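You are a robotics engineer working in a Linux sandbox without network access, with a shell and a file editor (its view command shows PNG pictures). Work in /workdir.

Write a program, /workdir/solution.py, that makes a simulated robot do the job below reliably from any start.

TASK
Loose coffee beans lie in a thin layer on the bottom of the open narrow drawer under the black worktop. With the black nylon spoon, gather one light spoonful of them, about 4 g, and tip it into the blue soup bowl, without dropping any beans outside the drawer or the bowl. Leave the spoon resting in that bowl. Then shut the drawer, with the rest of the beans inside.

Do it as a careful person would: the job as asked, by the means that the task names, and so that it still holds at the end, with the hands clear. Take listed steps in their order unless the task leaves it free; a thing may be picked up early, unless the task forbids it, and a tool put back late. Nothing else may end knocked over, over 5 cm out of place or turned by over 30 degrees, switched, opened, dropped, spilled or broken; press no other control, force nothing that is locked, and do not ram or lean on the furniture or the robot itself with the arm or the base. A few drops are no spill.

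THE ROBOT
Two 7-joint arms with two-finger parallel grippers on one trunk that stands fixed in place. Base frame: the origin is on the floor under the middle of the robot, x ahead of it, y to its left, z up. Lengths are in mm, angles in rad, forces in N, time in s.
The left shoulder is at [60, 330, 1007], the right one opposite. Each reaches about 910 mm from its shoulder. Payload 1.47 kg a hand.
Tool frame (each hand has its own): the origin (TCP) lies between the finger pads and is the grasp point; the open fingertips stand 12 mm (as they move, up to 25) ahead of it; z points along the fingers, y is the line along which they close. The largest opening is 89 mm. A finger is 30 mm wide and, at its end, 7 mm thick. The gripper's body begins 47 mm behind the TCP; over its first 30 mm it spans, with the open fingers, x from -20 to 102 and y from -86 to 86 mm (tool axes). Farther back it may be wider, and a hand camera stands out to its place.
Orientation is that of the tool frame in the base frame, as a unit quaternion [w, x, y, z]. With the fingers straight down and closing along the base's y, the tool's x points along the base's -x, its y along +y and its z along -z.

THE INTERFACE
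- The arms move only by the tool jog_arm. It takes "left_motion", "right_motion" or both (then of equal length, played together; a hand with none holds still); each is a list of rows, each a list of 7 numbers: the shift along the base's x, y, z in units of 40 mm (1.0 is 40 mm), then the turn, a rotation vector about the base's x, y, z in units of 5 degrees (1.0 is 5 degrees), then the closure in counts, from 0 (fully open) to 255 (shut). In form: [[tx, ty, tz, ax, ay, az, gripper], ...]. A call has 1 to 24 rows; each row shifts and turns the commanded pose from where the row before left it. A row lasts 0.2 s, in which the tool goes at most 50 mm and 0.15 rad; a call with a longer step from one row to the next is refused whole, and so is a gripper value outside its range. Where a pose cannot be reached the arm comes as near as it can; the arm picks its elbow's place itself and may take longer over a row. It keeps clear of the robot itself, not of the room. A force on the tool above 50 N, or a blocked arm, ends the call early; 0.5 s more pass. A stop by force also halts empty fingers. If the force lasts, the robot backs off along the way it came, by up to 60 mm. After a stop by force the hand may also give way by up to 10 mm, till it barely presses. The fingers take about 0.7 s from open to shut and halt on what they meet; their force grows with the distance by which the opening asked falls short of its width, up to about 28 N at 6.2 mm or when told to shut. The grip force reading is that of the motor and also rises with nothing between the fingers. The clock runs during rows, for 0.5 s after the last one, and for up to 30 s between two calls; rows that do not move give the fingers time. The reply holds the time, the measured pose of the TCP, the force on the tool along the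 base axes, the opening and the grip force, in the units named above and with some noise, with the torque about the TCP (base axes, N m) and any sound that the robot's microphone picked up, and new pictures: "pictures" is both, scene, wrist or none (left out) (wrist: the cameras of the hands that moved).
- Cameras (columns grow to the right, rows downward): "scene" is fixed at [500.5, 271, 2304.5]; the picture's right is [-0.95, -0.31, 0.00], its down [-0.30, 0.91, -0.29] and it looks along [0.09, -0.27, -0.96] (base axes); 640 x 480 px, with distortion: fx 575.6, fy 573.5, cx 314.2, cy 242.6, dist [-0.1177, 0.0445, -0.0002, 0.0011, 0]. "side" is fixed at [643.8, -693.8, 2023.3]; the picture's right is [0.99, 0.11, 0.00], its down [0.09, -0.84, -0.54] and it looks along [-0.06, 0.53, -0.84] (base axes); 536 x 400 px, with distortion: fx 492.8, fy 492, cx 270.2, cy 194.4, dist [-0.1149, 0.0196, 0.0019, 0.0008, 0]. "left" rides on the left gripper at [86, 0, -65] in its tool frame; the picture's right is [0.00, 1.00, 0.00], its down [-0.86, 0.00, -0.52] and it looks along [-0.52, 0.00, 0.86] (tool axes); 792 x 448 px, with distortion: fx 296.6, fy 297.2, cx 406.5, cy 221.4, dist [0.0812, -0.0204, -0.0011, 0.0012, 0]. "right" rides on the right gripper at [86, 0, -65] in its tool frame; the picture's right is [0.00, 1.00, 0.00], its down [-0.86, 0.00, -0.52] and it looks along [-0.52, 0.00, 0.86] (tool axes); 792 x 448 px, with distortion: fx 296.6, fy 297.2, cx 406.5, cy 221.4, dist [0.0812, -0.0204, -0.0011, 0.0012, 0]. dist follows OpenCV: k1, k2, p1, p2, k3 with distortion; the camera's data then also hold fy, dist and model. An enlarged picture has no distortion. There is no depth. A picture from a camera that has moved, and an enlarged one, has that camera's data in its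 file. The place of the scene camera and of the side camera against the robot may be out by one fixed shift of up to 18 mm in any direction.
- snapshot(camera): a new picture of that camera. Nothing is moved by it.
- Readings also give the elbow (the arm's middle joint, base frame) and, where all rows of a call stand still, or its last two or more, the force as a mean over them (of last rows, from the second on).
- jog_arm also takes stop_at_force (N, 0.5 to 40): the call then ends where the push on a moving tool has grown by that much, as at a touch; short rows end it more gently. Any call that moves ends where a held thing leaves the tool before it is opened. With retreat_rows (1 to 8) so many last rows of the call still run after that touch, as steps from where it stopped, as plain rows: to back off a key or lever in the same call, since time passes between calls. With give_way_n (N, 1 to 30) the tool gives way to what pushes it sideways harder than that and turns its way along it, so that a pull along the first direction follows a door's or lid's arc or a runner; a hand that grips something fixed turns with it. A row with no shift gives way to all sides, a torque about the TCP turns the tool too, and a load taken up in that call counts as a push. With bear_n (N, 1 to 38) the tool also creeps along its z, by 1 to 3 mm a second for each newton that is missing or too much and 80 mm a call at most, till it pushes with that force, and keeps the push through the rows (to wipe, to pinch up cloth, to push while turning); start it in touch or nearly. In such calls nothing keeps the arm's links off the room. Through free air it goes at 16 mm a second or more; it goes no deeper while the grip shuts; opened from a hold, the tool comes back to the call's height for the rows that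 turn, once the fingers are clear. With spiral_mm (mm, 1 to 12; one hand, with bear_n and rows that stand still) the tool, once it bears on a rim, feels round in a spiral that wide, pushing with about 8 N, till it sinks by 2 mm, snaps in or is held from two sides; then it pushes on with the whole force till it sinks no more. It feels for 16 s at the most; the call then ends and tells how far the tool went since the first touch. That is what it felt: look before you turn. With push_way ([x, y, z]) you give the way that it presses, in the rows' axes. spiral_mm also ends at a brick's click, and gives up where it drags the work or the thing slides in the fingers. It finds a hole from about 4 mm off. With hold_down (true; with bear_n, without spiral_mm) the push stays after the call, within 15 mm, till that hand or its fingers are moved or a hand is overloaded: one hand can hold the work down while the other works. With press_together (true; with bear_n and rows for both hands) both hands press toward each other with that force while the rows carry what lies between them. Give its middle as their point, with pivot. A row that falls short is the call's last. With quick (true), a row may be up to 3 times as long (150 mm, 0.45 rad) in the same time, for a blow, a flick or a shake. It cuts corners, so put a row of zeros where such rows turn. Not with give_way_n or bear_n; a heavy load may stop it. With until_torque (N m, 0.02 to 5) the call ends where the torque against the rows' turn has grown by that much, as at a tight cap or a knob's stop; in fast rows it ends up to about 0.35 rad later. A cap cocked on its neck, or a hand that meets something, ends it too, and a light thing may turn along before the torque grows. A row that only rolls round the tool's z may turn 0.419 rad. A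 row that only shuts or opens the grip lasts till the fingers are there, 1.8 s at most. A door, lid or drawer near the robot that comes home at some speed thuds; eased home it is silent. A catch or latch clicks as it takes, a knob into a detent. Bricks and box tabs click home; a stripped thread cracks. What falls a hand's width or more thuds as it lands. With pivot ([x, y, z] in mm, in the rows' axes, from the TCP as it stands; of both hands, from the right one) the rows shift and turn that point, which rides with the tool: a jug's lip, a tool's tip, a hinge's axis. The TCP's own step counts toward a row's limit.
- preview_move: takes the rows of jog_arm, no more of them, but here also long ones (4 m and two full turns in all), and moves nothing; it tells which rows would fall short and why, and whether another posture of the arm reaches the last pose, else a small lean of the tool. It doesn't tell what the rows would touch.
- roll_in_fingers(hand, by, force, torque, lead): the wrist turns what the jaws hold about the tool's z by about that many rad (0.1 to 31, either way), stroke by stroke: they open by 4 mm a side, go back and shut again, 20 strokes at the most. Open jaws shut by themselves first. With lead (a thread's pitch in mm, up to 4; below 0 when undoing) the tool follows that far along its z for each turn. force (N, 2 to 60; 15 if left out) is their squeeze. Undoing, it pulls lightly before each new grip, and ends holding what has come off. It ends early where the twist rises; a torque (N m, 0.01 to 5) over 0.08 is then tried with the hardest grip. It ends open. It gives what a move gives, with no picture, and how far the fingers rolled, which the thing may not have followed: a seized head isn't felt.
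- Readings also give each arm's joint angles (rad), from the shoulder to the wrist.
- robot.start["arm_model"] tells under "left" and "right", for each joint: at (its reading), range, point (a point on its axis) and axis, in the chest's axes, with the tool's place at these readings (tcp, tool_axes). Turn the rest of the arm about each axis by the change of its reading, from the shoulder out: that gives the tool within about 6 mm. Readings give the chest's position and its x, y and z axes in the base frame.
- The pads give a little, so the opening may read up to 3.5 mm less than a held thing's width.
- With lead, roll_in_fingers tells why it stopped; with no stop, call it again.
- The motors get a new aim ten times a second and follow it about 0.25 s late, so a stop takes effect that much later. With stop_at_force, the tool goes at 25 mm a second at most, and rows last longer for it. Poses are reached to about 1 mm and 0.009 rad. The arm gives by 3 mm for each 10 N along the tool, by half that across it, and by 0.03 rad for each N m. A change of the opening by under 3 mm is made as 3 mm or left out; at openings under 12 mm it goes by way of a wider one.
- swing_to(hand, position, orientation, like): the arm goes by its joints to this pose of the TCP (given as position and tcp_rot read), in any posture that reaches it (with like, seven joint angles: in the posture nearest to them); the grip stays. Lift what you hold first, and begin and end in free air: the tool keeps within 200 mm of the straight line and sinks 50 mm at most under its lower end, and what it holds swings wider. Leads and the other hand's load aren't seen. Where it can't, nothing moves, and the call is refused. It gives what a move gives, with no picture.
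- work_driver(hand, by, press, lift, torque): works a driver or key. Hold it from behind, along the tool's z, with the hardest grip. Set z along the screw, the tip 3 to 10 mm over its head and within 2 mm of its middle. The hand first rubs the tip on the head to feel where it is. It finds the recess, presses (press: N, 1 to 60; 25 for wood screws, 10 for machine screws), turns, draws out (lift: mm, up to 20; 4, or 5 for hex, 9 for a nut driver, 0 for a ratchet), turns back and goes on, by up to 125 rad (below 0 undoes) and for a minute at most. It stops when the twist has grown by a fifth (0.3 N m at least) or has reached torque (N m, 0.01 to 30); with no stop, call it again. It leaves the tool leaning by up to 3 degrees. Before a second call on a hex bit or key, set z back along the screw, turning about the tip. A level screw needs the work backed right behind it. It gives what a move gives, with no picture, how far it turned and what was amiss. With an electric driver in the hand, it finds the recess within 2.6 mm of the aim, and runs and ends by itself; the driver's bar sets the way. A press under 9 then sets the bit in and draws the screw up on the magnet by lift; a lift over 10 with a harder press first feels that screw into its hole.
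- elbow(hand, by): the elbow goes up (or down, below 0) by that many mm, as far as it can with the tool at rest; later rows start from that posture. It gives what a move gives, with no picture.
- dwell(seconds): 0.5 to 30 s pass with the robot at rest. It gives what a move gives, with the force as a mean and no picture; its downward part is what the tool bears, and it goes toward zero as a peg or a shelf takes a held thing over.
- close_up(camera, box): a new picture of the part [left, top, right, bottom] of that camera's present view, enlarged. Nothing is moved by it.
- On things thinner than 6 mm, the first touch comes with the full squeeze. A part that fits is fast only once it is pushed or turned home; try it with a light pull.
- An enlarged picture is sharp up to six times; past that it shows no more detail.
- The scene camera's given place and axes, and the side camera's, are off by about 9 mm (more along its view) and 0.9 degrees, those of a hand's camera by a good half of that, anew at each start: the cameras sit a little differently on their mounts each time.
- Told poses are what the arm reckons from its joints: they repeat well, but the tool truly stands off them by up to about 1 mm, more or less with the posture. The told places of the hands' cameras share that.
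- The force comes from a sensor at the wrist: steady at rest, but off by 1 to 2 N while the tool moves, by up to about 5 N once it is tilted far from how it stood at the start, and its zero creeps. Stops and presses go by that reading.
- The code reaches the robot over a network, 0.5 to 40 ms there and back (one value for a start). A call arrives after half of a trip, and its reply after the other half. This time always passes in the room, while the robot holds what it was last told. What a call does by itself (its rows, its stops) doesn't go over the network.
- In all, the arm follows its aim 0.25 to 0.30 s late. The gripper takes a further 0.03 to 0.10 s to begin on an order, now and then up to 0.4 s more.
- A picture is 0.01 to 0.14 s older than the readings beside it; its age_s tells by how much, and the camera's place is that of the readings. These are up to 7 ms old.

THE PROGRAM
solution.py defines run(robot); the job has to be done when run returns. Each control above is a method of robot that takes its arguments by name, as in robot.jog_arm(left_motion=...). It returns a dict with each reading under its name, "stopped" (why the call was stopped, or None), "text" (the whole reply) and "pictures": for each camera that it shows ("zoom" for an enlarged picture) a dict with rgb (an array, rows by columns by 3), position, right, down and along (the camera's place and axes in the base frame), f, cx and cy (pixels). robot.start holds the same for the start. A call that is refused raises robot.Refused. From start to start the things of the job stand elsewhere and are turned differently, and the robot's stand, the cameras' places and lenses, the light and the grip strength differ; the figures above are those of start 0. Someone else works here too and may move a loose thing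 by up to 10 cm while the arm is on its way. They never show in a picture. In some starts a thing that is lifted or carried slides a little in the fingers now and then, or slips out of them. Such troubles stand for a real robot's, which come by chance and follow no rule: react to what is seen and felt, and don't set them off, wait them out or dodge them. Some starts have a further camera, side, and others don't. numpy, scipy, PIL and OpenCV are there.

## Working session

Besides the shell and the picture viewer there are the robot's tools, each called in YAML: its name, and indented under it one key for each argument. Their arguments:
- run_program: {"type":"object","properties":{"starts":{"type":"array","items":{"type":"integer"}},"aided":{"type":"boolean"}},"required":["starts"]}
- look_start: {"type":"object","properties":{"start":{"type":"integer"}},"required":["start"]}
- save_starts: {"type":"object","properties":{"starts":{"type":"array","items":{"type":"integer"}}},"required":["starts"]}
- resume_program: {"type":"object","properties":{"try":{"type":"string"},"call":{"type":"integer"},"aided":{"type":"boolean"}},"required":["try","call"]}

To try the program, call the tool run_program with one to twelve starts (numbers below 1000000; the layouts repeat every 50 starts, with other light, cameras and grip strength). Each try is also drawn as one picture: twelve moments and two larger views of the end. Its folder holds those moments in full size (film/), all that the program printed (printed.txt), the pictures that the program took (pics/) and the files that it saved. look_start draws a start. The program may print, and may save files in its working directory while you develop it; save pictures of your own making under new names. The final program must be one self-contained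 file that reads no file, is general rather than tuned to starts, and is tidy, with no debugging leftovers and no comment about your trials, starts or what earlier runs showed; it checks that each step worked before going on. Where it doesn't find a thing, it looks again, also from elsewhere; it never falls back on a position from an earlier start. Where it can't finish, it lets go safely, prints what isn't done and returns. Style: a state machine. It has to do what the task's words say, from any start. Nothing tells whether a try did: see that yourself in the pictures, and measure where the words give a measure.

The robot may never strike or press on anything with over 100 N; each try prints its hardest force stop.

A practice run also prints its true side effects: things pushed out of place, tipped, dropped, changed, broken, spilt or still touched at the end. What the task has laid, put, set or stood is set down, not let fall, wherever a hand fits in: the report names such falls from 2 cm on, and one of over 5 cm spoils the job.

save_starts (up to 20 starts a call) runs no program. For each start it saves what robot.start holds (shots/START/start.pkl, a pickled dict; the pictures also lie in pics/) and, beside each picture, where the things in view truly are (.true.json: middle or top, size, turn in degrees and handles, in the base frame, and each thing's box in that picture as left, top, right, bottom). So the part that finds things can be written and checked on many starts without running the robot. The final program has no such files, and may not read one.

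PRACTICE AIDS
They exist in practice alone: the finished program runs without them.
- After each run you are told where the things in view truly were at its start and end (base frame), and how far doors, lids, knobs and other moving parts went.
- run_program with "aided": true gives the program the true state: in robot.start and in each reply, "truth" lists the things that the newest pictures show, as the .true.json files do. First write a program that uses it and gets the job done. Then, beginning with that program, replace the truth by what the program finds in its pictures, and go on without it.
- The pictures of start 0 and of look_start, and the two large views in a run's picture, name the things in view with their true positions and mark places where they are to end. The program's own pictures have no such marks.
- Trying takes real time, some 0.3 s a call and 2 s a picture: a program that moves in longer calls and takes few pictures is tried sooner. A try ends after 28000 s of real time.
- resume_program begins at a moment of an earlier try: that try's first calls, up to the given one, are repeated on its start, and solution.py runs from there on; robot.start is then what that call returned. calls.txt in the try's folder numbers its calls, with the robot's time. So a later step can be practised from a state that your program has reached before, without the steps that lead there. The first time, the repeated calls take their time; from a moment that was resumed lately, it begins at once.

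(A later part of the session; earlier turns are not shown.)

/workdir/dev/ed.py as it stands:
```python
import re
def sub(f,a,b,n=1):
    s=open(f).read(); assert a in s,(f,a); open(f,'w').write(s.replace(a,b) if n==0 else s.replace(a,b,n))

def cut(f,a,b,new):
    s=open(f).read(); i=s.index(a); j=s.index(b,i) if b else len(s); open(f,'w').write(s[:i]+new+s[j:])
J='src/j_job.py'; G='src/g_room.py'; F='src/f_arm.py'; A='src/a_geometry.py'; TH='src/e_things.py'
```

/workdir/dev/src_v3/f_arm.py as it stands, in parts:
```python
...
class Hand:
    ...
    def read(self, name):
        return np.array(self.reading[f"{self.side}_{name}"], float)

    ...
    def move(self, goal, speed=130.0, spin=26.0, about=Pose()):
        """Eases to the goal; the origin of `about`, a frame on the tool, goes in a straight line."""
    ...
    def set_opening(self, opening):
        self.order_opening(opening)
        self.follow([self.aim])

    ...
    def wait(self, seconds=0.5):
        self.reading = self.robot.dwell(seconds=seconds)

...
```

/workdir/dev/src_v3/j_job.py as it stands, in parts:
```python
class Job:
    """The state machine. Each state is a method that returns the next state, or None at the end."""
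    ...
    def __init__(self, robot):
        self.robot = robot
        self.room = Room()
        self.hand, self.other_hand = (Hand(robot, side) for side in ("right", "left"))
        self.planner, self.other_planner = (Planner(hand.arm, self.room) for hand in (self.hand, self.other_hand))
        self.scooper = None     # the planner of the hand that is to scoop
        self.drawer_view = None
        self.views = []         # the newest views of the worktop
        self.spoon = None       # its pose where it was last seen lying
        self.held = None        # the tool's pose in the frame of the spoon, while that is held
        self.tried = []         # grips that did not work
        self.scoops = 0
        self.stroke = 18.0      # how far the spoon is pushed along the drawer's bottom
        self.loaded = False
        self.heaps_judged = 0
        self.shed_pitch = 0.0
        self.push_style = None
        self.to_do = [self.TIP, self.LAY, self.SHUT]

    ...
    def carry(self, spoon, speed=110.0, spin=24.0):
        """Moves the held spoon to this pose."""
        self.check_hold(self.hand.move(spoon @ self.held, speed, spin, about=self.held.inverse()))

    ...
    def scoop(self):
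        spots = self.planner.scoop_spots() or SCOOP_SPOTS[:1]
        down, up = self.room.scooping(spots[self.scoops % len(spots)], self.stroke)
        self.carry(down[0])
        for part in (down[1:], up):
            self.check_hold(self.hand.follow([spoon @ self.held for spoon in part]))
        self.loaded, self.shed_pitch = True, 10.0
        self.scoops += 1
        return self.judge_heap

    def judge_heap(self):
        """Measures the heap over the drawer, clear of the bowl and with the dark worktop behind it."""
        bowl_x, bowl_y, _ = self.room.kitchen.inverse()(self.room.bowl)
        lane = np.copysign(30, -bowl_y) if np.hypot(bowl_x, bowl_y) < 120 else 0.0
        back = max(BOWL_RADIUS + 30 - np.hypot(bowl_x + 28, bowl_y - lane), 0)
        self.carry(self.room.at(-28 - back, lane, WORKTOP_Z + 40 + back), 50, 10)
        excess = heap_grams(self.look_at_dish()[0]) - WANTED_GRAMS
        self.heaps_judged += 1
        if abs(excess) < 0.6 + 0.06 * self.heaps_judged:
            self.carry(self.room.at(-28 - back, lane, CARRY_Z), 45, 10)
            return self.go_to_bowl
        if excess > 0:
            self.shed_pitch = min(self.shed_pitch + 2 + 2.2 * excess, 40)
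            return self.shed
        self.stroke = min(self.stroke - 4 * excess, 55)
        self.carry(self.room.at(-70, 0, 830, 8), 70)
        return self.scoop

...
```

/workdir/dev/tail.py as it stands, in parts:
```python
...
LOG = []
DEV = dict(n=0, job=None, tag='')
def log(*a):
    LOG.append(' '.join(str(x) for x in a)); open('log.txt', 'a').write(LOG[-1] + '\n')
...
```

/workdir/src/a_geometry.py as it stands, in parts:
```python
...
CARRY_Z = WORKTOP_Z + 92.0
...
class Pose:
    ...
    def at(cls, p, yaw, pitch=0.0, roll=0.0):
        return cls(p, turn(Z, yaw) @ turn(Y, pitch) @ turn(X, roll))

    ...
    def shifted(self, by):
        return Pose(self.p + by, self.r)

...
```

```bash
cd /workdir && python3 - <<'E'
exec(open('dev/ed.py').read())
sub(J,'self.stroke = 18.0 ','self.stroke = 16.0 ')
sub(J,'self.loaded, self.shed_pitch = True, 10.0','self.loaded, self.shed_pitch = True, 0.0')
sub(J,'        self.shed_pitch = 0.0\n','        self.shed_pitch = 0.0   # the steepest that the heap on the spoon has been tilted\n')
cut(J,'        if abs(excess) < 0.6','        self.carry(self.room.at(-70, 0, 830, 8), 70)','''        if abs(excess) < 0.45 + 0.05 * self.heaps_judged:
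            self.carry(self.room.at(-28 - back, lane, CARRY_Z), 45, 10)
            return self.go_to_bowl
        if not self.shed_pitch:
            self.stroke = np.clip(self.stroke - 3 * excess, 10, 55)
        if excess > 0:
            self.shed_pitch = min(max(self.shed_pitch, 10) + 2 + 2.2 * excess, 40)
            return self.shed
''')
E
cat > dev/x6.py <<'E'
def go_to_bowl(self):
    print([l.split('area')[1].split('stroke')[0] for l in LOG if 'in hand' in l][2:]); self.to_do=[]
Job.go_to_bowl=go_to_bowl
E
python3 dev/build.py dev/x6.py
```

```text
1544 lines
```

run_program:
  starts: [222,223,225,233,255,265,272,273,275,283]
  aided: true

```text
start 222: the program ran to its end; ended at 105 s after 50 calls; force stops 0; side effects: spilled 5 ml or g; pan spoon is still touched; something was spilt; picture: runs/039_start222/film.png
truly, at the start (base frame, mm): nylon spoon middle [769.0, 426.0, 919.0], turned -75.0 degrees; narrow cabinet drawer middle [418.0, -84.0, 767.0], slid to 420.0 (shut 0.0, open 430.0); soup bowl middle [756.0, 39.0, 943.0], turned 32.0 degrees
truly, at the end (base frame, mm): nylon spoon middle [498.0, -72.0, 1011.0], turned -82.0 degrees; narrow cabinet drawer middle [418.0, -84.0, 767.0], slid to 420.0 (shut 0.0, open 430.0); soup bowl middle [756.0, 39.0, 943.0], turned 32.0 degrees; dishwasher start button middle [566.0, 146.0, 805.0], slid to -0.0 (shut 0.0, open 2.0); dishwasher dry button middle [562.0, 180.0, 805.0], slid to -0.0 (shut 0.0, open 2.0); dishwasher cycle button middle [558.0, 210.0, 812.0], slid to -0.0 (shut 0.0, open 2.0); front left burner knob middle [613.0, -402.0, 842.0], turned to 0.0 degrees (shut 0.0, open 200.0)
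truly, parts that move: narrow cabinet drawer slides from 0 (shut) to 430 (open) mm: 420 at the start, 420 to 420 on the way, 420 at the end; dishwasher cycle button slides from 0 (shut) to 2 (open) mm: -0 at the start, -0 to -0 on the way, -0 at the end; dishwasher dry button slides from 0 (shut) to 2 (open) mm: -0 at the start, -0 to -0 on the way, -0 at the end; dishwasher start button slides from 0 (shut) to 2 (open) mm: -0 at the start, -0 to -0 on the way, -0 at the end; front left burner knob turns from 0 (shut) to 200 (open) degrees: 0 at the start, 0 to 0 on the way, 0 at the end; foil box lid turns from 0 (shut) to 130 (open) degrees: 58 at the start, 58 to 58 on the way, 58 at the end; sign slider slides from 0 (shut) to 88 (open) mm: -0 at the start, -0 to -0 on the way, -0 at the end; back left burner knob turns from 0 (shut) to 200 (open) degrees: 0 at the start, 0 to 0 on the way, 0 at the end
[' 1981 257 g 4.9 ', ' 1985 234 g 5.0 ', ' 1887 244 g 4.6 ']
 take drawer scoop shed shed bowl t=105 wall=415

start 223: the program ran to its end; ended at 111 s after 53 calls; force stops 0; side effects: spilled 4 ml or g; pan spoon is still touched; something was spilt; picture: runs/039_start223/film.png
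truly, at the start (base frame, mm): nylon spoon middle [739.0, 104.0, 919.0], turned -143.0 degrees; narrow cabinet drawer middle [448.0, -155.0, 767.0], slid to 420.0 (shut 0.0, open 430.0); soup bowl middle [769.0, -117.0, 943.0], turned -108.0 degrees
truly, at the end (base frame, mm): nylon spoon middle [529.0, -176.0, 1010.0], turned -83.0 degrees; narrow cabinet drawer middle [448.0, -155.0, 767.0], slid to 420.0 (shut 0.0, open 430.0); soup bowl middle [769.0, -117.0, 943.0], turned -108.0 degrees; dishwasher start button middle [599.0, 73.0, 805.0], slid to -0.0 (shut 0.0, open 2.0); front left burner knob middle [639.0, -476.0, 842.0], turned to 0.0 degrees (shut 0.0, open 200.0); dishwasher dry button middle [595.0, 107.0, 805.0], slid to -0.0 (shut 0.0, open 2.0); dishwasher cycle button middle [592.0, 137.0, 812.0], slid to -0.0 (shut 0.0, open 2.0); back left burner knob middle [647.0, -553.0, 842.0], turned to 0.0 degrees (shut 0.0, open 200.0)
truly, parts that move: narrow cabinet drawer slides from 0 (shut) to 430 (open) mm: 420 at the start, 420 to 420 on the way, 420 at the end; dishwasher start button slides from 0 (shut) to 2 (open) mm: -0 at the start, -0 to -0 on the way, -0 at the end; dishwasher cycle button slides from 0 (shut) to 2 (open) mm: -0 at the start, -0 to -0 on the way, -0 at the end; dishwasher dry button slides from 0 (shut) to 2 (open) mm: -0 at the start, -0 to -0 on the way, -0 at the end; front left burner knob turns from 0 (shut) to 200 (open) degrees: 0 at the start, 0 to 0 on the way, 0 at the end; foil box lid turns from 0 (shut) to 130 (open) degrees: 58 at the start, 58 to 58 on the way, 58 at the end; sign slider slides from 0 (shut) to 88 (open) mm: -0 at the start, -0 to -0 on the way, -0 at the end; back left burner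 knob turns from 0 (shut) to 200 (open) degrees: 0 at the start, 0 to 0 on the way, 0 at the end
[' 1959 436 g 4.9 ', ' 1447 467 g 3.1 ', ' 1665 282 g 3.8 ']
 take drawer scoop shed scoop bowl t=110 wall=447

start 225: the program ran to its end; ended at 96 s after 47 calls; force stops 0; side effects: spilled 4 ml or g; pan spoon is still touched; something was spilt; picture: runs/039_start225/film.png
truly, at the start (base frame, mm): nylon spoon middle [794.0, 244.0, 919.0], turned -58.0 degrees; narrow cabinet drawer middle [419.0, -234.0, 767.0], slid to 420.0 (shut 0.0, open 430.0); soup bowl middle [777.0, -130.0, 943.0], turned 78.0 degrees
truly, at the end (base frame, mm): nylon spoon middle [496.0, -238.0, 1011.0], turned -94.0 degrees; narrow cabinet drawer middle [419.0, -234.0, 767.0], slid to 420.0 (shut 0.0, open 430.0); soup bowl middle [777.0, -130.0, 943.0], turned 78.0 degrees; dishwasher start button middle [609.0, -37.0, 805.0], slid to -0.0 (shut 0.0, open 2.0); front left burner knob middle [549.0, -584.0, 842.0], turned to 0.0 degrees (shut 0.0, open 200.0)
truly, parts that move: narrow cabinet drawer slides from 0 (shut) to 430 (open) mm: 420 at the start, 420 to 420 on the way, 420 at the end; dishwasher cycle button slides from 0 (shut) to 2 (open) mm: -0 at the start, -0 to -0 on the way, -0 at the end; dishwasher dry button slides from 0 (shut) to 2 (open) mm: -0 at the start, -0 to -0 on the way, -0 at the end; dishwasher start button slides from 0 (shut) to 2 (open) mm: -0 at the start, -0 to -0 on the way, -0 at the end; front left burner knob turns from 0 (shut) to 200 (open) degrees: 0 at the start, 0 to 0 on the way, 0 at the end; sign slider slides from 0 (shut) to 88 (open) mm: -0 at the start, -0 to -0 on the way, -0 at the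 end; back left burner knob turns from 0 (shut) to 200 (open) degrees: 0 at the start, 0 to 0 on the way, 0 at the end
[' 2000 341 g 5.0 ', ' 1873 318 g 4.5 ']
 take drawer scoop shed bowl t=96 wall=380

start 233: the program ran to its end; ended at 136 s after 59 calls; force stops 0; side effects: spilled 4 ml or g; pan spoon is still touched; something was spilt; picture: runs/039_start233/film.png
truly, at the start (base frame, mm): nylon spoon middle [748.0, 316.0, 919.0], turned -30.0 degrees; narrow cabinet drawer middle [429.0, -169.0, 767.0], slid to 420.0 (shut 0.0, open 430.0); soup bowl middle [732.0, -138.0, 943.0], turned 52.0 degrees
truly, at the end (base frame, mm): nylon spoon middle [502.0, -207.0, 1012.0], turned -95.0 degrees; narrow cabinet drawer middle [429.0, -169.0, 767.0], slid to 420.0 (shut 0.0, open 430.0); soup bowl middle [732.0, -138.0, 943.0], turned 52.0 degrees; front left burner knob middle [552.0, -522.0, 842.0], turned to 0.0 degrees (shut 0.0, open 200.0)
truly, parts that move: narrow cabinet drawer slides from 0 (shut) to 430 (open) mm: 420 at the start, 420 to 420 on the way, 420 at the end; dishwasher cycle button slides from 0 (shut) to 2 (open) mm: -0 at the start, -0 to -0 on the way, -0 at the end; dishwasher dry button slides from 0 (shut) to 2 (open) mm: -0 at the start, -0 to -0 on the way, -0 at the end; dishwasher start button slides from 0 (shut) to 2 (open) mm: -0 at the start, -0 to -0 on the way, -0 at the end; front left burner knob turns from 0 (shut) to 200 (open) degrees: 0 at the start, 0 to 0 on the way, 0 at the end; sign slider slides from 0 (shut) to 88 (open) mm: -0 at the start, -0 to -0 on the way, -0 at the end; back left burner knob turns from 0 (shut) to 200 (open) degrees: 0 at the start, 0 to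 0 on the way, 0 at the end
[' 1435 169 g 3.1 ', ' 1271 223 g 2.5 ', ' 1993 365 g 5.0 ', ' 1860 354 g 4.5 ']
 take drawer scoop scoop scoop shed bowl t=136 wall=564

start 255: the program ran to its end; ended at 83 s after 41 calls; force stops 0; side effects: spilled 4 ml or g; pan spoon is still touched; something was spilt; picture: runs/039_start255/film.png
truly, at the start (base frame, mm): nylon spoon middle [481.0, 574.0, 919.0], turned 5.0 degrees; narrow cabinet drawer middle [456.0, 137.0, 767.0], slid to 420.0 (shut 0.0, open 430.0); soup bowl middle [714.0, 290.0, 943.0], turned 40.0 degrees; dishwasher cycle button middle [393.0, 456.0, 812.0], slid to -0.0 (shut 0.0, open 2.0)
truly, at the end (base frame, mm): nylon spoon middle [491.0, 215.0, 1011.0], turned -46.0 degrees; narrow cabinet drawer middle [456.0, 137.0, 767.0], slid to 420.0 (shut 0.0, open 430.0); soup bowl middle [714.0, 290.0, 943.0], turned 40.0 degrees; dishwasher start button middle [437.0, 410.0, 805.0], slid to -0.0 (shut 0.0, open 2.0); dishwasher dry button middle [413.0, 434.0, 805.0], slid to -0.0 (shut 0.0, open 2.0); dishwasher cycle button middle [393.0, 456.0, 812.0], slid to -0.0 (shut 0.0, open 2.0); front left burner knob middle [802.0, -2.0, 842.0], turned to 0.0 degrees (shut 0.0, open 200.0)
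truly, parts that move: narrow cabinet drawer slides from 0 (shut) to 430 (open) mm: 420 at the start, 420 to 420 on the way, 420 at the end; dishwasher cycle button slides from 0 (shut) to 2 (open) mm: -0 at the start, -0 to -0 on the way, -0 at the end; dishwasher start button slides from 0 (shut) to 2 (open) mm: -0 at the start, -0 to -0 on the way, -0 at the end; dishwasher dry button slides from 0 (shut) to 2 (open) mm: -0 at the start, -0 to -0 on the way, -0 at the end; front left burner knob turns from 0 (shut) to 200 (open) degrees: 0 at the start, 0 to 0 on the way, 0 at the end; foil box lid turns from 0 (shut) to 130 (open) degrees: 58 at the start, 58 to 58 on the way, 58 at the end; sign slider slides from 0 (shut) to 88 (open) mm: -0 at the start, -0 to -0 on the way, -0 at the end
[' 1672 369 g 3.8 ']
 take drawer scoop bowl t=83 wall=322

start 265: the program ran to its end; ended at 91 s after 46 calls; force stops 0; side effects: spilled 4 ml or g; pan spoon is still touched; something was spilt; picture: runs/039_start265/film.png
truly, at the start (base frame, mm): nylon spoon middle [905.0, 200.0, 919.0], turned -110.0 degrees; narrow cabinet drawer middle [408.0, -252.0, 767.0], slid to 420.0 (shut 0.0, open 430.0); soup bowl middle [729.0, -150.0, 943.0], turned -64.0 degrees
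truly, at the end (base frame, mm): nylon spoon middle [489.0, -242.0, 1011.0], turned -86.0 degrees; narrow cabinet drawer middle [408.0, -252.0, 767.0], slid to 420.0 (shut 0.0, open 430.0); soup bowl middle [729.0, -150.0, 943.0], turned -64.0 degrees; dishwasher start button middle [563.0, -26.0, 805.0], slid to -0.0 (shut 0.0, open 2.0); dishwasher cycle button middle [557.0, 38.0, 812.0], slid to -0.0 (shut 0.0, open 2.0); front left burner knob middle [594.0, -576.0, 842.0], turned to 0.0 degrees (shut 0.0, open 200.0)
truly, parts that move: narrow cabinet drawer slides from 0 (shut) to 430 (open) mm: 420 at the start, 420 to 420 on the way, 420 at the end; dishwasher cycle button slides from 0 (shut) to 2 (open) mm: -0 at the start, -0 to -0 on the way, -0 at the end; dishwasher dry button slides from 0 (shut) to 2 (open) mm: -0 at the start, -0 to -0 on the way, -0 at the end; dishwasher start button slides from 0 (shut) to 2 (open) mm: -0 at the start, -0 to -0 on the way, -0 at the end; front left burner knob turns from 0 (shut) to 200 (open) degrees: 0 at the start, 0 to 0 on the way, 0 at the end; foil box lid turns from 0 (shut) to 130 (open) degrees: 58 at the start, 58 to 58 on the way, 58 at the end; back left burner knob turns from 0 (shut) to 200 (open) degrees: 0 at the start, 0 to 0 on the way, 0 at the end
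[' 1996 109 g 5.0 ', ' 1748 111 g 4.1 ']
 take drawer scoop shed bowl t=91 wall=354

start 272: the program ran to its end; ended at 95 s after 45 calls; force stops 0; side effects: spilled 5 ml or g; pan spoon is still touched; something was spilt; picture: runs/039_start272/film.png
truly, at the start (base frame, mm): nylon spoon middle [769.0, 426.0, 919.0], turned -75.0 degrees; narrow cabinet drawer middle [418.0, -84.0, 767.0], slid to 420.0 (shut 0.0, open 430.0); soup bowl middle [756.0, 39.0, 943.0], turned 32.0 degrees
truly, at the end (base frame, mm): nylon spoon middle [497.0, -73.0, 1011.0], turned -83.0 degrees; narrow cabinet drawer middle [418.0, -84.0, 767.0], slid to 420.0 (shut 0.0, open 430.0); soup bowl middle [756.0, 39.0, 943.0], turned 32.0 degrees; dishwasher start button middle [566.0, 146.0, 805.0], slid to -0.0 (shut 0.0, open 2.0); dishwasher cycle button middle [558.0, 210.0, 812.0], slid to -0.0 (shut 0.0, open 2.0); front left burner knob middle [613.0, -402.0, 842.0], turned to 0.0 degrees (shut 0.0, open 200.0)
truly, parts that move: narrow cabinet drawer slides from 0 (shut) to 430 (open) mm: 420 at the start, 420 to 420 on the way, 420 at the end; dishwasher cycle button slides from 0 (shut) to 2 (open) mm: -0 at the start, -0 to -0 on the way, -0 at the end; dishwasher dry button slides from 0 (shut) to 2 (open) mm: -0 at the start, -0 to -0 on the way, -0 at the end; dishwasher start button slides from 0 (shut) to 2 (open) mm: -0 at the start, -0 to -0 on the way, -0 at the end; front left burner knob turns from 0 (shut) to 200 (open) degrees: 0 at the start, 0 to 0 on the way, 0 at the end; foil box lid turns from 0 (shut) to 130 (open) degrees: 58 at the start, 58 to 58 on the way, 58 at the end; sign slider slides from 0 (shut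) to 88 (open) mm: -0 at the start, -0 to -0 on the way, -0 at the end; back left burner knob turns from 0 (shut) to 200 (open) degrees: 0 at the start, 0 to 0 on the way, 0 at the end
[' 1930 293 g 4.8 ', ' 1805 279 g 4.3 ']
 take drawer scoop shed bowl t=95 wall=360

start 273: the program ran to its end; ended at 91 s after 46 calls; force stops 0; side effects: spilled 4 ml or g; pan spoon is still touched; something was spilt; picture: runs/039_start273/film.png
truly, at the start (base frame, mm): nylon spoon middle [739.0, 104.0, 919.0], turned -143.0 degrees; narrow cabinet drawer middle [448.0, -155.0, 767.0], slid to 420.0 (shut 0.0, open 430.0); soup bowl middle [769.0, -117.0, 943.0], turned -108.0 degrees
truly, at the end (base frame, mm): nylon spoon middle [529.0, -175.0, 1011.0], turned -83.0 degrees; narrow cabinet drawer middle [448.0, -155.0, 767.0], slid to 420.0 (shut 0.0, open 430.0); soup bowl middle [769.0, -117.0, 943.0], turned -108.0 degrees; dishwasher start button middle [599.0, 73.0, 805.0], slid to -0.0 (shut 0.0, open 2.0); front left burner knob middle [639.0, -476.0, 842.0], turned to 0.0 degrees (shut 0.0, open 200.0); dishwasher cycle button middle [592.0, 137.0, 812.0], slid to -0.0 (shut 0.0, open 2.0)
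truly, parts that move: narrow cabinet drawer slides from 0 (shut) to 430 (open) mm: 420 at the start, 420 to 420 on the way, 420 at the end; dishwasher cycle button slides from 0 (shut) to 2 (open) mm: -0 at the start, -0 to -0 on the way, -0 at the end; dishwasher dry button slides from 0 (shut) to 2 (open) mm: -0 at the start, -0 to -0 on the way, -0 at the end; dishwasher start button slides from 0 (shut) to 2 (open) mm: -0 at the start, -0 to -0 on the way, -0 at the end; front left burner knob turns from 0 (shut) to 200 (open) degrees: 0 at the start, 0 to 0 on the way, 0 at the end; foil box lid turns from 0 (shut) to 130 (open) degrees: 58 at the start, 58 to 58 on the way, 58 at the end; sign slider slides from 0 (shut) to 88 (open) mm: -0 at the start, -0 to -0 on the way, -0 at the end; back left burner knob turns from 0 (shut) to 200 (open) degrees: 0 at the start, 0 to 0 on the way, 0 at the end
[' 2474 359 g 6.9 ', ' 1692 279 g 3.9 ']
 take drawer scoop shed bowl t=91 wall=349

start 275: the program ran to its end; ended at 97 s after 47 calls; force stops 0; side effects: spilled 4 ml or g; pan spoon is still touched; something was spilt; picture: runs/039_start275/film.png
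truly, at the start (base frame, mm): nylon spoon middle [794.0, 244.0, 919.0], turned -58.0 degrees; narrow cabinet drawer middle [419.0, -234.0, 767.0], slid to 420.0 (shut 0.0, open 430.0); soup bowl middle [777.0, -130.0, 943.0], turned 78.0 degrees
truly, at the end (base frame, mm): nylon spoon middle [496.0, -240.0, 1010.0], turned -94.0 degrees; narrow cabinet drawer middle [419.0, -234.0, 767.0], slid to 420.0 (shut 0.0, open 430.0); soup bowl middle [777.0, -130.0, 943.0], turned 78.0 degrees; dishwasher start button middle [609.0, -37.0, 805.0], slid to -0.0 (shut 0.0, open 2.0); dishwasher dry button middle [611.0, -3.0, 805.0], slid to -0.0 (shut 0.0, open 2.0); dishwasher cycle button middle [614.0, 27.0, 812.0], slid to -0.0 (shut 0.0, open 2.0); front left burner knob middle [549.0, -584.0, 842.0], turned to 0.0 degrees (shut 0.0, open 200.0)
truly, parts that move: narrow cabinet drawer slides from 0 (shut) to 430 (open) mm: 420 at the start, 420 to 420 on the way, 420 at the end; dishwasher cycle button slides from 0 (shut) to 2 (open) mm: -0 at the start, -0 to -0 on the way, -0 at the end; dishwasher dry button slides from 0 (shut) to 2 (open) mm: -0 at the start, -0 to -0 on the way, -0 at the end; dishwasher start button slides from 0 (shut) to 2 (open) mm: -0 at the start, -0 to -0 on the way, -0 at the end; front left burner knob turns from 0 (shut) to 200 (open) degrees: 0 at the start, 0 to 0 on the way, 0 at the end; sign slider slides from 0 (shut) to 88 (open) mm: -0 at the start, -0 to -0 on the way, -0 at the end; back left burner knob turns from 0 (shut) to 200 (open) degrees: 0 at the start, 0 to 0 on the way, 0 at the end
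[' 2103 430 g 5.4 ', ' 1837 418 g 4.4 ']
 take drawer scoop shed bowl t=96 wall=376

start 283: the program ran to its end; ended at 83 s after 42 calls; force stops 0; side effects: spilled 4 ml or g; pan spoon is still touched; something was spilt; picture: runs/039_start283/film.png
truly, at the start (base frame, mm): nylon spoon middle [748.0, 316.0, 919.0], turned -30.0 degrees; narrow cabinet drawer middle [429.0, -169.0, 767.0], slid to 420.0 (shut 0.0, open 430.0); soup bowl middle [732.0, -138.0, 943.0], turned 52.0 degrees
truly, at the end (base frame, mm): nylon spoon middle [503.0, -206.0, 1011.0], turned -95.0 degrees; narrow cabinet drawer middle [429.0, -169.0, 767.0], slid to 420.0 (shut 0.0, open 430.0); soup bowl middle [732.0, -138.0, 943.0], turned 52.0 degrees; front left burner knob middle [552.0, -522.0, 842.0], turned to 0.0 degrees (shut 0.0, open 200.0); back left burner knob middle [544.0, -599.0, 842.0], turned to 0.0 degrees (shut 0.0, open 200.0)
truly, parts that move: narrow cabinet drawer slides from 0 (shut) to 430 (open) mm: 420 at the start, 420 to 420 on the way, 420 at the end; dishwasher cycle button slides from 0 (shut) to 2 (open) mm: -0 at the start, -0 to -0 on the way, -0 at the end; dishwasher dry button slides from 0 (shut) to 2 (open) mm: -0 at the start, -0 to -0 on the way, -0 at the end; dishwasher start button slides from 0 (shut) to 2 (open) mm: -0 at the start, -0 to -0 on the way, -0 at the end; front left burner knob turns from 0 (shut) to 200 (open) degrees: 0 at the start, 0 to 0 on the way, 0 at the end; sign slider slides from 0 (shut) to 88 (open) mm: -0 at the start, -0 to -0 on the way, -0 at the end; back left burner knob turns from 0 (shut) to 200 (open) degrees: 0 at the start, 0 to 0 on the way, 0 at the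 end
[' 1657 291 g 3.8 ']
 take drawer scoop bowl t=83 wall=322
```

```bash
cd /workdir && cat > dev/x7.py <<'E'
_fir=Job.first_in_reach
def fir(self,spoons):
    spoons=list(spoons); k={22:-1,23:-2}.get(DEV['layout'],0)
    return _fir(self,spoons[k:])
Job.first_in_reach=fir
def drop(self):
    if DEV.get('dropped'): return
    DEV['dropped']=1; self.hand.set_opening(30); self.hand.wait(); self.hand.move(self.hand.aim.shifted(25*Z)); self.hand.set_opening(0); log('  DROPPED',self.hand.opening)
def hook(name,layout):
    f=getattr(Job,name)
    def g(self,*a,**k):
        if DEV['layout']==layout: drop(self)
        return f(self,*a,**k)
    g.__name__=name; setattr(Job,name,g)
hook('look_at_dish',25); hook('lay_spoon',15); hook('go_to_drawer',5)
E
python3 dev/build.py dev/x7.py
```

```text
1556 lines
```

run_program:
  starts: [322,323,325,315,305]
  aided: true

```text
start 322: the program ran to its end; ended at 151 s after 72 calls; force stops 0; side effects: none; picture: runs/040_start322/film.png
truly, at the start (base frame, mm): nylon spoon middle [769.0, 426.0, 919.0], turned -75.0 degrees; narrow cabinet drawer middle [418.0, -84.0, 767.0], slid to 420.0 (shut 0.0, open 430.0); soup bowl middle [756.0, 39.0, 943.0], turned 32.0 degrees
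truly, at the end (base frame, mm): nylon spoon middle [714.0, 59.0, 962.0], turned -112.0 degrees; narrow cabinet drawer middle [835.0, -33.0, 767.0], slid to -0.0 (shut 0.0, open 430.0); soup bowl middle [756.0, 40.0, 943.0], turned 33.0 degrees; dishwasher start button middle [566.0, 146.0, 805.0], slid to -0.0 (shut 0.0, open 2.0); dishwasher dry button middle [562.0, 180.0, 805.0], slid to -0.0 (shut 0.0, open 2.0); dishwasher cycle button middle [558.0, 210.0, 812.0], slid to -0.0 (shut 0.0, open 2.0); front left burner knob middle [613.0, -402.0, 842.0], turned to 0.0 degrees (shut 0.0, open 200.0); sign slider middle [535.0, 348.0, 599.0], slid to -0.0 (shut 0.0, open 88.0)
truly, parts that move: narrow cabinet drawer slides from 0 (shut) to 430 (open) mm: 420 at the start, -0 to 420 on the way, -0 at the end; dishwasher cycle button slides from 0 (shut) to 2 (open) mm: -0 at the start, -0 to -0 on the way, -0 at the end; dishwasher dry button slides from 0 (shut) to 2 (open) mm: -0 at the start, -0 to -0 on the way, -0 at the end; dishwasher start button slides from 0 (shut) to 2 (open) mm: -0 at the start, -0 to -0 on the way, -0 at the end; front left burner knob turns from 0 (shut) to 200 (open) degrees: 0 at the start, 0 to 0 on the way, 0 at the end; foil box lid turns from 0 (shut) to 130 (open) degrees: 58 at the start, 58 to 58 on the way, 58 at the end; sign slider slides from 0 (shut) to 88 (open) mm: -0 at the start, -0 to -0 on the way, -0 at the end; narrow cabinet door turns from 0 (shut) to 100 (open) degrees: 0 at the start, 0 to 0 on the way, 0 at the end
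 take drawer scoop END t=151 wall=558

start 323: the program ran to its end; ended at 187 s after 90 calls; force stops 0; side effects: none; picture: runs/040_start323/film.png
truly, at the start (base frame, mm): nylon spoon middle [739.0, 104.0, 919.0], turned -143.0 degrees; narrow cabinet drawer middle [448.0, -155.0, 767.0], slid to 420.0 (shut 0.0, open 430.0); soup bowl middle [769.0, -117.0, 943.0], turned -108.0 degrees
truly, at the end (base frame, mm): nylon spoon middle [729.0, -91.0, 963.0], turned -123.0 degrees; narrow cabinet drawer middle [866.0, -110.0, 767.0], slid to -0.0 (shut 0.0, open 430.0); soup bowl middle [769.0, -117.0, 943.0], turned -108.0 degrees; dishwasher start button middle [599.0, 73.0, 805.0], slid to -0.0 (shut 0.0, open 2.0); dishwasher dry button middle [595.0, 107.0, 805.0], slid to -0.0 (shut 0.0, open 2.0); dishwasher cycle button middle [592.0, 137.0, 812.0], slid to -0.0 (shut 0.0, open 2.0); front left burner knob middle [639.0, -476.0, 842.0], turned to 0.0 degrees (shut 0.0, open 200.0); sign slider middle [571.0, 275.0, 599.0], slid to -0.0 (shut 0.0, open 88.0)
truly, parts that move: narrow cabinet drawer slides from 0 (shut) to 430 (open) mm: 420 at the start, -0 to 420 on the way, -0 at the end; dishwasher cycle button slides from 0 (shut) to 2 (open) mm: -0 at the start, -0 to -0 on the way, -0 at the end; dishwasher start button slides from 0 (shut) to 2 (open) mm: -0 at the start, -0 to -0 on the way, -0 at the end; dishwasher dry button slides from 0 (shut) to 2 (open) mm: -0 at the start, -0 to -0 on the way, -0 at the end; front left burner knob turns from 0 (shut) to 200 (open) degrees: 0 at the start, 0 to 0 on the way, 0 at the end; foil box lid turns from 0 (shut) to 130 (open) degrees: 58 at the start,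 58 to 58 on the way, 58 at the end; sign slider slides from 0 (shut) to 88 (open) mm: -0 at the start, -0 to -0 on the way, -0 at the end; back left burner knob turns from 0 (shut) to 200 (open) degrees: 0 at the start, 0 to 0 on the way, 0 at the end
 take drawer scoop shed shed shed END t=187 wall=679

start 325: the program ran to its end; ended at 183 s after 86 calls; force stops 0; side effects: none; picture: runs/040_start325/film.png
truly, at the start (base frame, mm): nylon spoon middle [794.0, 244.0, 919.0], turned -58.0 degrees; narrow cabinet drawer middle [419.0, -234.0, 767.0], slid to 420.0 (shut 0.0, open 430.0); soup bowl middle [777.0, -130.0, 943.0], turned 78.0 degrees
truly, at the end (base frame, mm): nylon spoon middle [737.0, -104.0, 964.0], turned -123.0 degrees; narrow cabinet drawer middle [838.0, -265.0, 767.0], slid to -0.0 (shut 0.0, open 430.0); soup bowl middle [777.0, -130.0, 943.0], turned 78.0 degrees; dishwasher start button middle [609.0, -37.0, 805.0], slid to -0.0 (shut 0.0, open 2.0); dishwasher dry button middle [611.0, -3.0, 805.0], slid to -0.0 (shut 0.0, open 2.0); dishwasher cycle button middle [614.0, 27.0, 812.0], slid to -0.0 (shut 0.0, open 2.0); front left burner knob middle [549.0, -584.0, 842.0], turned to 0.0 degrees (shut 0.0, open 200.0); sign slider middle [618.0, 167.0, 599.0], slid to -0.0 (shut 0.0, open 88.0)
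truly, parts that move: narrow cabinet drawer slides from 0 (shut) to 430 (open) mm: 420 at the start, -0 to 420 on the way, -0 at the end; dishwasher cycle button slides from 0 (shut) to 2 (open) mm: -0 at the start, -0 to -0 on the way, -0 at the end; dishwasher dry button slides from 0 (shut) to 2 (open) mm: -0 at the start, -0 to -0 on the way, -0 at the end; dishwasher start button slides from 0 (shut) to 2 (open) mm: -0 at the start, -0 to -0 on the way, -0 at the end; front left burner knob turns from 0 (shut) to 200 (open) degrees: 0 at the start, 0 to 0 on the way, 0 at the end; sign slider slides from 0 (shut) to 88 (open) mm: -0 at the start, -0 to -0 on the way, -0 at the end; back left burner knob turns from 0 (shut) to 200 (open) degrees: 0 at the start, 0 to 0 on the way, 0 at the end; foil box lid turns from 0 (shut) to 130 (open) degrees: 58 at the start, 58 to 58 on the way, 58 at the end
 take drawer scoop shed scoop END t=183 wall=693

start 315: the program ran to its end; ended at 179 s after 94 calls; force stops 0; side effects: none; picture: runs/040_start315/film.png
truly, at the start (base frame, mm): nylon spoon middle [905.0, 200.0, 919.0], turned -110.0 degrees; narrow cabinet drawer middle [408.0, -252.0, 767.0], slid to 420.0 (shut 0.0, open 430.0); soup bowl middle [729.0, -150.0, 943.0], turned -64.0 degrees
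truly, at the end (base frame, mm): nylon spoon middle [691.0, -121.0, 964.0], turned -127.0 degrees; narrow cabinet drawer middle [826.0, -213.0, 767.0], slid to -0.0 (shut 0.0, open 430.0); soup bowl middle [729.0, -150.0, 943.0], turned -64.0 degrees; dishwasher start button middle [563.0, -26.0, 805.0], slid to -0.0 (shut 0.0, open 2.0); dishwasher cycle button middle [557.0, 38.0, 812.0], slid to -0.0 (shut 0.0, open 2.0); front left burner knob middle [594.0, -576.0, 842.0], turned to 0.0 degrees (shut 0.0, open 200.0); sign slider middle [538.0, 176.0, 599.0], slid to -0.0 (shut 0.0, open 88.0)
truly, parts that move: narrow cabinet drawer slides from 0 (shut) to 430 (open) mm: 420 at the start, -0 to 420 on the way, -0 at the end; dishwasher cycle button slides from 0 (shut) to 2 (open) mm: -0 at the start, -0 to -0 on the way, -0 at the end; dishwasher dry button slides from 0 (shut) to 2 (open) mm: -0 at the start, -0 to -0 on the way, -0 at the end; dishwasher start button slides from 0 (shut) to 2 (open) mm: -0 at the start, -0 to -0 on the way, -0 at the end; front left burner knob turns from 0 (shut) to 200 (open) degrees: 0 at the start, 0 to 0 on the way, 0 at the end; foil box lid turns from 0 (shut) to 130 (open) degrees: 58 at the start, 58 to 58 on the way, 58 at the end; sign slider slides from 0 (shut) to 88 (open) mm: -0 at the start, -0 to -0 on the way, -0 at the end; narrow cabinet door turns from 0 (shut) to 100 (open) degrees: 0 at the start, 0 to 0 on the way, 0 at the end
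The spoon has slipped out of the fingers.
 take recover L take drawer scoop END t=179 wall=654

start 305: the program ran to its end; ended at 156 s after 74 calls; force stops 0; side effects: none; picture: runs/040_start305/film.png
truly, at the start (base frame, mm): nylon spoon middle [481.0, 574.0, 919.0], turned 5.0 degrees; narrow cabinet drawer middle [456.0, 137.0, 767.0], slid to 420.0 (shut 0.0, open 430.0); soup bowl middle [714.0, 290.0, 943.0], turned 40.0 degrees
truly, at the end (base frame, mm): nylon spoon middle [665.0, 293.0, 964.0], turned -91.0 degrees; narrow cabinet drawer middle [760.0, 427.0, 767.0], slid to -0.0 (shut 0.0, open 430.0); soup bowl middle [714.0, 290.0, 943.0], turned 40.0 degrees; dishwasher start button middle [437.0, 410.0, 805.0], slid to -0.0 (shut 0.0, open 2.0); dishwasher dry button middle [413.0, 434.0, 805.0], slid to -0.0 (shut 0.0, open 2.0); dishwasher cycle button middle [393.0, 456.0, 812.0], slid to -0.0 (shut 0.0, open 2.0); front left burner knob middle [802.0, -2.0, 842.0], turned to 0.0 degrees (shut 0.0, open 200.0); sign slider middle [292.0, 553.0, 599.0], slid to -0.0 (shut 0.0, open 88.0)
truly, parts that move: narrow cabinet drawer slides from 0 (shut) to 430 (open) mm: 420 at the start, -0 to 420 on the way, -0 at the end; dishwasher start button slides from 0 (shut) to 2 (open) mm: -0 at the start, -0 to -0 on the way, -0 at the end; dishwasher dry button slides from 0 (shut) to 2 (open) mm: -0 at the start, -0 to -0 on the way, -0 at the end; dishwasher cycle button slides from 0 (shut) to 2 (open) mm: -0 at the start, -0 to -0 on the way, -0 at the end; front left burner knob turns from 0 (shut) to 200 (open) degrees: 0 at the start, 0 to 0 on the way, 0 at the end; foil box lid turns from 0 (shut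) to 130 (open) degrees: 58 at the start, 58 to 58 on the way, 58 at the end; sign slider slides from 0 (shut) to 88 (open) mm: -0 at the start, -0 to -0 on the way, -0 at the end; back left burner knob turns from 0 (shut) to 200 (open) degrees: 0 at the start, 0 to 0 on the way, 0 at the end
 take drawer scoop END t=156 wall=590
```

```bash
cd /workdir && python3 - <<'E'
exec(open('dev/ed.py').read())
sub('dev/x7.py',"DEV['layout']","which(self)",0)
sub('dev/x7.py',"_fir=Job","""def which(self):
    B={22:(756,39),23:(769,-117),25:(777,-130),15:(729,-150),5:(714,290)}
    return min(B,key=lambda k:np.linalg.norm(self.room.bowl[:2]-B[k]))
_fir=Job""")
sub('dev/x7.py',"hook('look_at_dish',25)","hook('shed',25); hook('judge_heap',25)")
E
python3 dev/build.py dev/x7.py
```

```text
1559 lines
```

run_program:
  starts: [322,323,325,315,305]
  aided: true

```text
start 322: the program ran to its end; ended at 151 s after 72 calls; force stops 0; side effects: none; picture: runs/041_start322/film.png
truly, at the start (base frame, mm): nylon spoon middle [769.0, 426.0, 919.0], turned -75.0 degrees; narrow cabinet drawer middle [418.0, -84.0, 767.0], slid to 420.0 (shut 0.0, open 430.0); soup bowl middle [756.0, 39.0, 943.0], turned 32.0 degrees
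truly, at the end (base frame, mm): nylon spoon middle [712.0, 61.0, 963.0], turned -110.0 degrees; narrow cabinet drawer middle [835.0, -33.0, 767.0], slid to -0.0 (shut 0.0, open 430.0); soup bowl middle [756.0, 39.0, 943.0], turned 32.0 degrees; dishwasher start button middle [566.0, 146.0, 805.0], slid to -0.0 (shut 0.0, open 2.0); dishwasher dry button middle [562.0, 180.0, 805.0], slid to -0.0 (shut 0.0, open 2.0); dishwasher cycle button middle [558.0, 210.0, 812.0], slid to -0.0 (shut 0.0, open 2.0); front left burner knob middle [613.0, -402.0, 842.0], turned to 0.0 degrees (shut 0.0, open 200.0); sign slider middle [535.0, 348.0, 599.0], slid to -0.0 (shut 0.0, open 88.0)
truly, parts that move: narrow cabinet drawer slides from 0 (shut) to 430 (open) mm: 420 at the start, -0 to 420 on the way, -0 at the end; dishwasher cycle button slides from 0 (shut) to 2 (open) mm: -0 at the start, -0 to -0 on the way, -0 at the end; dishwasher dry button slides from 0 (shut) to 2 (open) mm: -0 at the start, -0 to -0 on the way, -0 at the end; dishwasher start button slides from 0 (shut) to 2 (open) mm: -0 at the start, -0 to -0 on the way, -0 at the end; front left burner knob turns from 0 (shut) to 200 (open) degrees: 0 at the start, 0 to 0 on the way, 0 at the end; foil box lid turns from 0 (shut) to 130 (open) degrees: 58 at the start, 58 to 58 on the way, 58 at the end; sign slider slides from 0 (shut) to 88 (open) mm: -0 at the start, -0 to -0 on the way, -0 at the end; narrow cabinet door turns from 0 (shut) to 100 (open) degrees: 0 at the start, 0 to 0 on the way, 0 at the end
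 take drawer scoop END t=151 wall=461

start 323: the program ran to its end; ended at 182 s after 86 calls; force stops 0; side effects: none; picture: runs/041_start323/film.png
truly, at the start (base frame, mm): nylon spoon middle [739.0, 104.0, 919.0], turned -143.0 degrees; narrow cabinet drawer middle [448.0, -155.0, 767.0], slid to 420.0 (shut 0.0, open 430.0); soup bowl middle [769.0, -117.0, 943.0], turned -108.0 degrees
truly, at the end (base frame, mm): nylon spoon middle [730.0, -90.0, 963.0], turned -121.0 degrees; narrow cabinet drawer middle [866.0, -110.0, 767.0], slid to -0.0 (shut 0.0, open 430.0); soup bowl middle [769.0, -117.0, 943.0], turned -108.0 degrees; dishwasher start button middle [599.0, 73.0, 805.0], slid to -0.0 (shut 0.0, open 2.0); dishwasher dry button middle [595.0, 107.0, 805.0], slid to -0.0 (shut 0.0, open 2.0); dishwasher cycle button middle [592.0, 137.0, 812.0], slid to -0.0 (shut 0.0, open 2.0); front left burner knob middle [639.0, -476.0, 842.0], turned to 0.0 degrees (shut 0.0, open 200.0); sign slider middle [571.0, 275.0, 599.0], slid to -0.0 (shut 0.0, open 88.0)
truly, parts that move: narrow cabinet drawer slides from 0 (shut) to 430 (open) mm: 420 at the start, -0 to 420 on the way, -0 at the end; dishwasher cycle button slides from 0 (shut) to 2 (open) mm: -0 at the start, -0 to -0 on the way, -0 at the end; dishwasher start button slides from 0 (shut) to 2 (open) mm: -0 at the start, -0 to -0 on the way, -0 at the end; dishwasher dry button slides from 0 (shut) to 2 (open) mm: -0 at the start, -0 to -0 on the way, -0 at the end; front left burner knob turns from 0 (shut) to 200 (open) degrees: 0 at the start, 0 to 0 on the way, 0 at the end; foil box lid turns from 0 (shut) to 130 (open) degrees: 58 at the start,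 58 to 58 on the way, 58 at the end; sign slider slides from 0 (shut) to 88 (open) mm: -0 at the start, -0 to -0 on the way, -0 at the end; back left burner knob turns from 0 (shut) to 200 (open) degrees: 0 at the start, 0 to 0 on the way, 0 at the end
 take drawer scoop scoop shed END t=182 wall=569

start 325: the program ran to its end; ended at 538 s after 245 calls; force stops 0; side effects: none; picture: runs/041_start325/film.png
truly, at the start (base frame, mm): nylon spoon middle [794.0, 244.0, 919.0], turned -58.0 degrees; narrow cabinet drawer middle [419.0, -234.0, 767.0], slid to 420.0 (shut 0.0, open 430.0); soup bowl middle [777.0, -130.0, 943.0], turned 78.0 degrees
truly, at the end (base frame, mm): nylon spoon middle [402.0, -198.0, 747.0], turned -97.0 degrees; narrow cabinet drawer middle [419.0, -234.0, 767.0], slid to 420.0 (shut 0.0, open 430.0); soup bowl middle [777.0, -130.0, 943.0], turned 78.0 degrees; sea salt canister middle [991.0, -194.0, 1023.0], turned -136.0 degrees; spray can cap middle [989.0, -292.0, 1144.0], turned -134.0 degrees; cooking spray can middle [989.0, -292.0, 1021.0], turned -134.0 degrees; dishwasher start button middle [609.0, -37.0, 805.0], slid to -0.0 (shut 0.0, open 2.0); dishwasher cycle button middle [614.0, 27.0, 812.0], slid to -0.0 (shut 0.0, open 2.0); dishwasher dry button middle [611.0, -3.0, 805.0], slid to -0.0 (shut 0.0, open 2.0); lid middle [970.0, -385.0, 1121.0], turned -84.0 degrees; peppercorn jar middle [1070.0, -216.0, 985.0], turned -94.0 degrees; oil bottle middle [970.0, -385.0, 1021.0], turned -84.0 degrees; foil box lid middle [1140.0, -95.0, 990.0], turned to 58.0 degrees (shut 0.0, open 130.0); skimmer middle [1166.0, -241.0, 1073.0], turned -146.0 degrees; foil box middle [1131.0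, -105.0, 941.0], turned -41.0 degrees; foil roll middle [1134.0, -101.0, 936.0], turned -41.0 degrees
truly, parts that move: narrow cabinet drawer slides from 0 (shut) to 430 (open) mm: 420 at the start, 420 to 420 on the way, 420 at the end; dishwasher cycle button slides from 0 (shut) to 2 (open) mm: -0 at the start, -0 to -0 on the way, -0 at the end; dishwasher dry button slides from 0 (shut) to 2 (open) mm: -0 at the start, -0 to -0 on the way, -0 at the end; dishwasher start button slides from 0 (shut) to 2 (open) mm: -0 at the start, -0 to -0 on the way, -0 at the end; front left burner knob turns from 0 (shut) to 200 (open) degrees: 0 at the start, 0 to 0 on the way, 0 at the end; sign slider slides from 0 (shut) to 88 (open) mm: -0 at the start, -0 to -0 on the way, -0 at the end; foil box lid turns from 0 (shut) to 130 (open) degrees: 58 at the start, 58 to 58 on the way, 58 at the end
The spoon has slipped out of the fingers.
Trouble in find_spoon: the spoon was not found on the worktop
Trouble in find_spoon: the spoon was not found on the worktop
Trouble in find_spoon: the spoon was not found on the worktop
Not done: tip the beans into the bowl, leave the spoon in the bowl, shut the drawer.
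 take drawer scoop recover L find find t=538 wall=1371

start 315: the program ran to its end; ended at 164 s after 81 calls; force stops 0; side effects: none; picture: runs/041_start315/film.png
truly, at the start (base frame, mm): nylon spoon middle [905.0, 200.0, 919.0], turned -110.0 degrees; narrow cabinet drawer middle [408.0, -252.0, 767.0], slid to 420.0 (shut 0.0, open 430.0); soup bowl middle [729.0, -150.0, 943.0], turned -64.0 degrees
truly, at the end (base frame, mm): nylon spoon middle [690.0, -125.0, 962.0], turned -123.0 degrees; narrow cabinet drawer middle [826.0, -213.0, 767.0], slid to -0.0 (shut 0.0, open 430.0); soup bowl middle [729.0, -150.0, 943.0], turned -64.0 degrees; dishwasher start button middle [563.0, -26.0, 805.0], slid to -0.0 (shut 0.0, open 2.0); dishwasher cycle button middle [557.0, 38.0, 812.0], slid to -0.0 (shut 0.0, open 2.0); front left burner knob middle [594.0, -576.0, 842.0], turned to 0.0 degrees (shut 0.0, open 200.0); sign slider middle [538.0, 176.0, 599.0], slid to -0.0 (shut 0.0, open 88.0)
truly, parts that move: narrow cabinet drawer slides from 0 (shut) to 430 (open) mm: 420 at the start, -0 to 420 on the way, -0 at the end; dishwasher cycle button slides from 0 (shut) to 2 (open) mm: -0 at the start, -0 to -0 on the way, -0 at the end; dishwasher dry button slides from 0 (shut) to 2 (open) mm: -0 at the start, -0 to -0 on the way, -0 at the end; dishwasher start button slides from 0 (shut) to 2 (open) mm: -0 at the start, -0 to -0 on the way, -0 at the end; front left burner knob turns from 0 (shut) to 200 (open) degrees: 0 at the start, 0 to 0 on the way, 0 at the end; foil box lid turns from 0 (shut) to 130 (open) degrees: 58 at the start, 58 to 58 on the way, 58 at the end; back left burner knob turns from 0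 (shut) to 200 (open) degrees: 0 at the start, 0 to 0 on the way, 0 at the end; sign slider slides from 0 (shut) to 88 (open) mm: -0 at the start, -0 to -0 on the way, -0 at the end
The spoon has slipped out of the fingers.
 take drawer scoop shed bowl tip lay recover check front push_drawer ease_home t=164 wall=474

start 305: the program ran to its end; ended at 297 s after 135 calls; force stops 0; side effects: none; picture: runs/041_start305/film.png
truly, at the start (base frame, mm): nylon spoon middle [481.0, 574.0, 919.0], turned 5.0 degrees; narrow cabinet drawer middle [456.0, 137.0, 767.0], slid to 420.0 (shut 0.0, open 430.0); soup bowl middle [714.0, 290.0, 943.0], turned 40.0 degrees
truly, at the end (base frame, mm): nylon spoon middle [665.0, 296.0, 964.0], turned -92.0 degrees; narrow cabinet drawer middle [760.0, 427.0, 767.0], slid to -0.0 (shut 0.0, open 430.0); soup bowl middle [714.0, 290.0, 943.0], turned 40.0 degrees; dishwasher start button middle [437.0, 410.0, 805.0], slid to -0.0 (shut 0.0, open 2.0); dishwasher dry button middle [413.0, 434.0, 805.0], slid to -0.0 (shut 0.0, open 2.0); dishwasher cycle button middle [393.0, 456.0, 812.0], slid to -0.0 (shut 0.0, open 2.0); front left burner knob middle [802.0, -2.0, 842.0], turned to 0.0 degrees (shut 0.0, open 200.0); sign slider middle [292.0, 553.0, 599.0], slid to -0.0 (shut 0.0, open 88.0)
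truly, parts that move: narrow cabinet drawer slides from 0 (shut) to 430 (open) mm: 420 at the start, -0 to 420 on the way, -0 at the end; dishwasher start button slides from 0 (shut) to 2 (open) mm: -0 at the start, -0 to -0 on the way, -0 at the end; dishwasher dry button slides from 0 (shut) to 2 (open) mm: -0 at the start, -0 to -0 on the way, -0 at the end; dishwasher cycle button slides from 0 (shut) to 2 (open) mm: -0 at the start, -0 to -0 on the way, -0 at the end; front left burner knob turns from 0 (shut) to 200 (open) degrees: 0 at the start, 0 to 0 on the way, 0 at the end; foil box lid turns from 0 (shut) to 130 (open) degrees: 58 at the start, 58 to 58 on the way, 58 at the end; sign slider slides from 0 (shut) to 88 (open) mm: -0 at the start, -0 to -0 on the way, -0 at the end; back left burner knob turns from 0 (shut) to 200 (open) degrees: 0 at the start, 0 to 0 on the way, 0 at the end
The spoon has slipped out of the fingers.
 take drawer recover L take drawer scoop scoop shed shed scoop shed shed END t=297 wall=850
```

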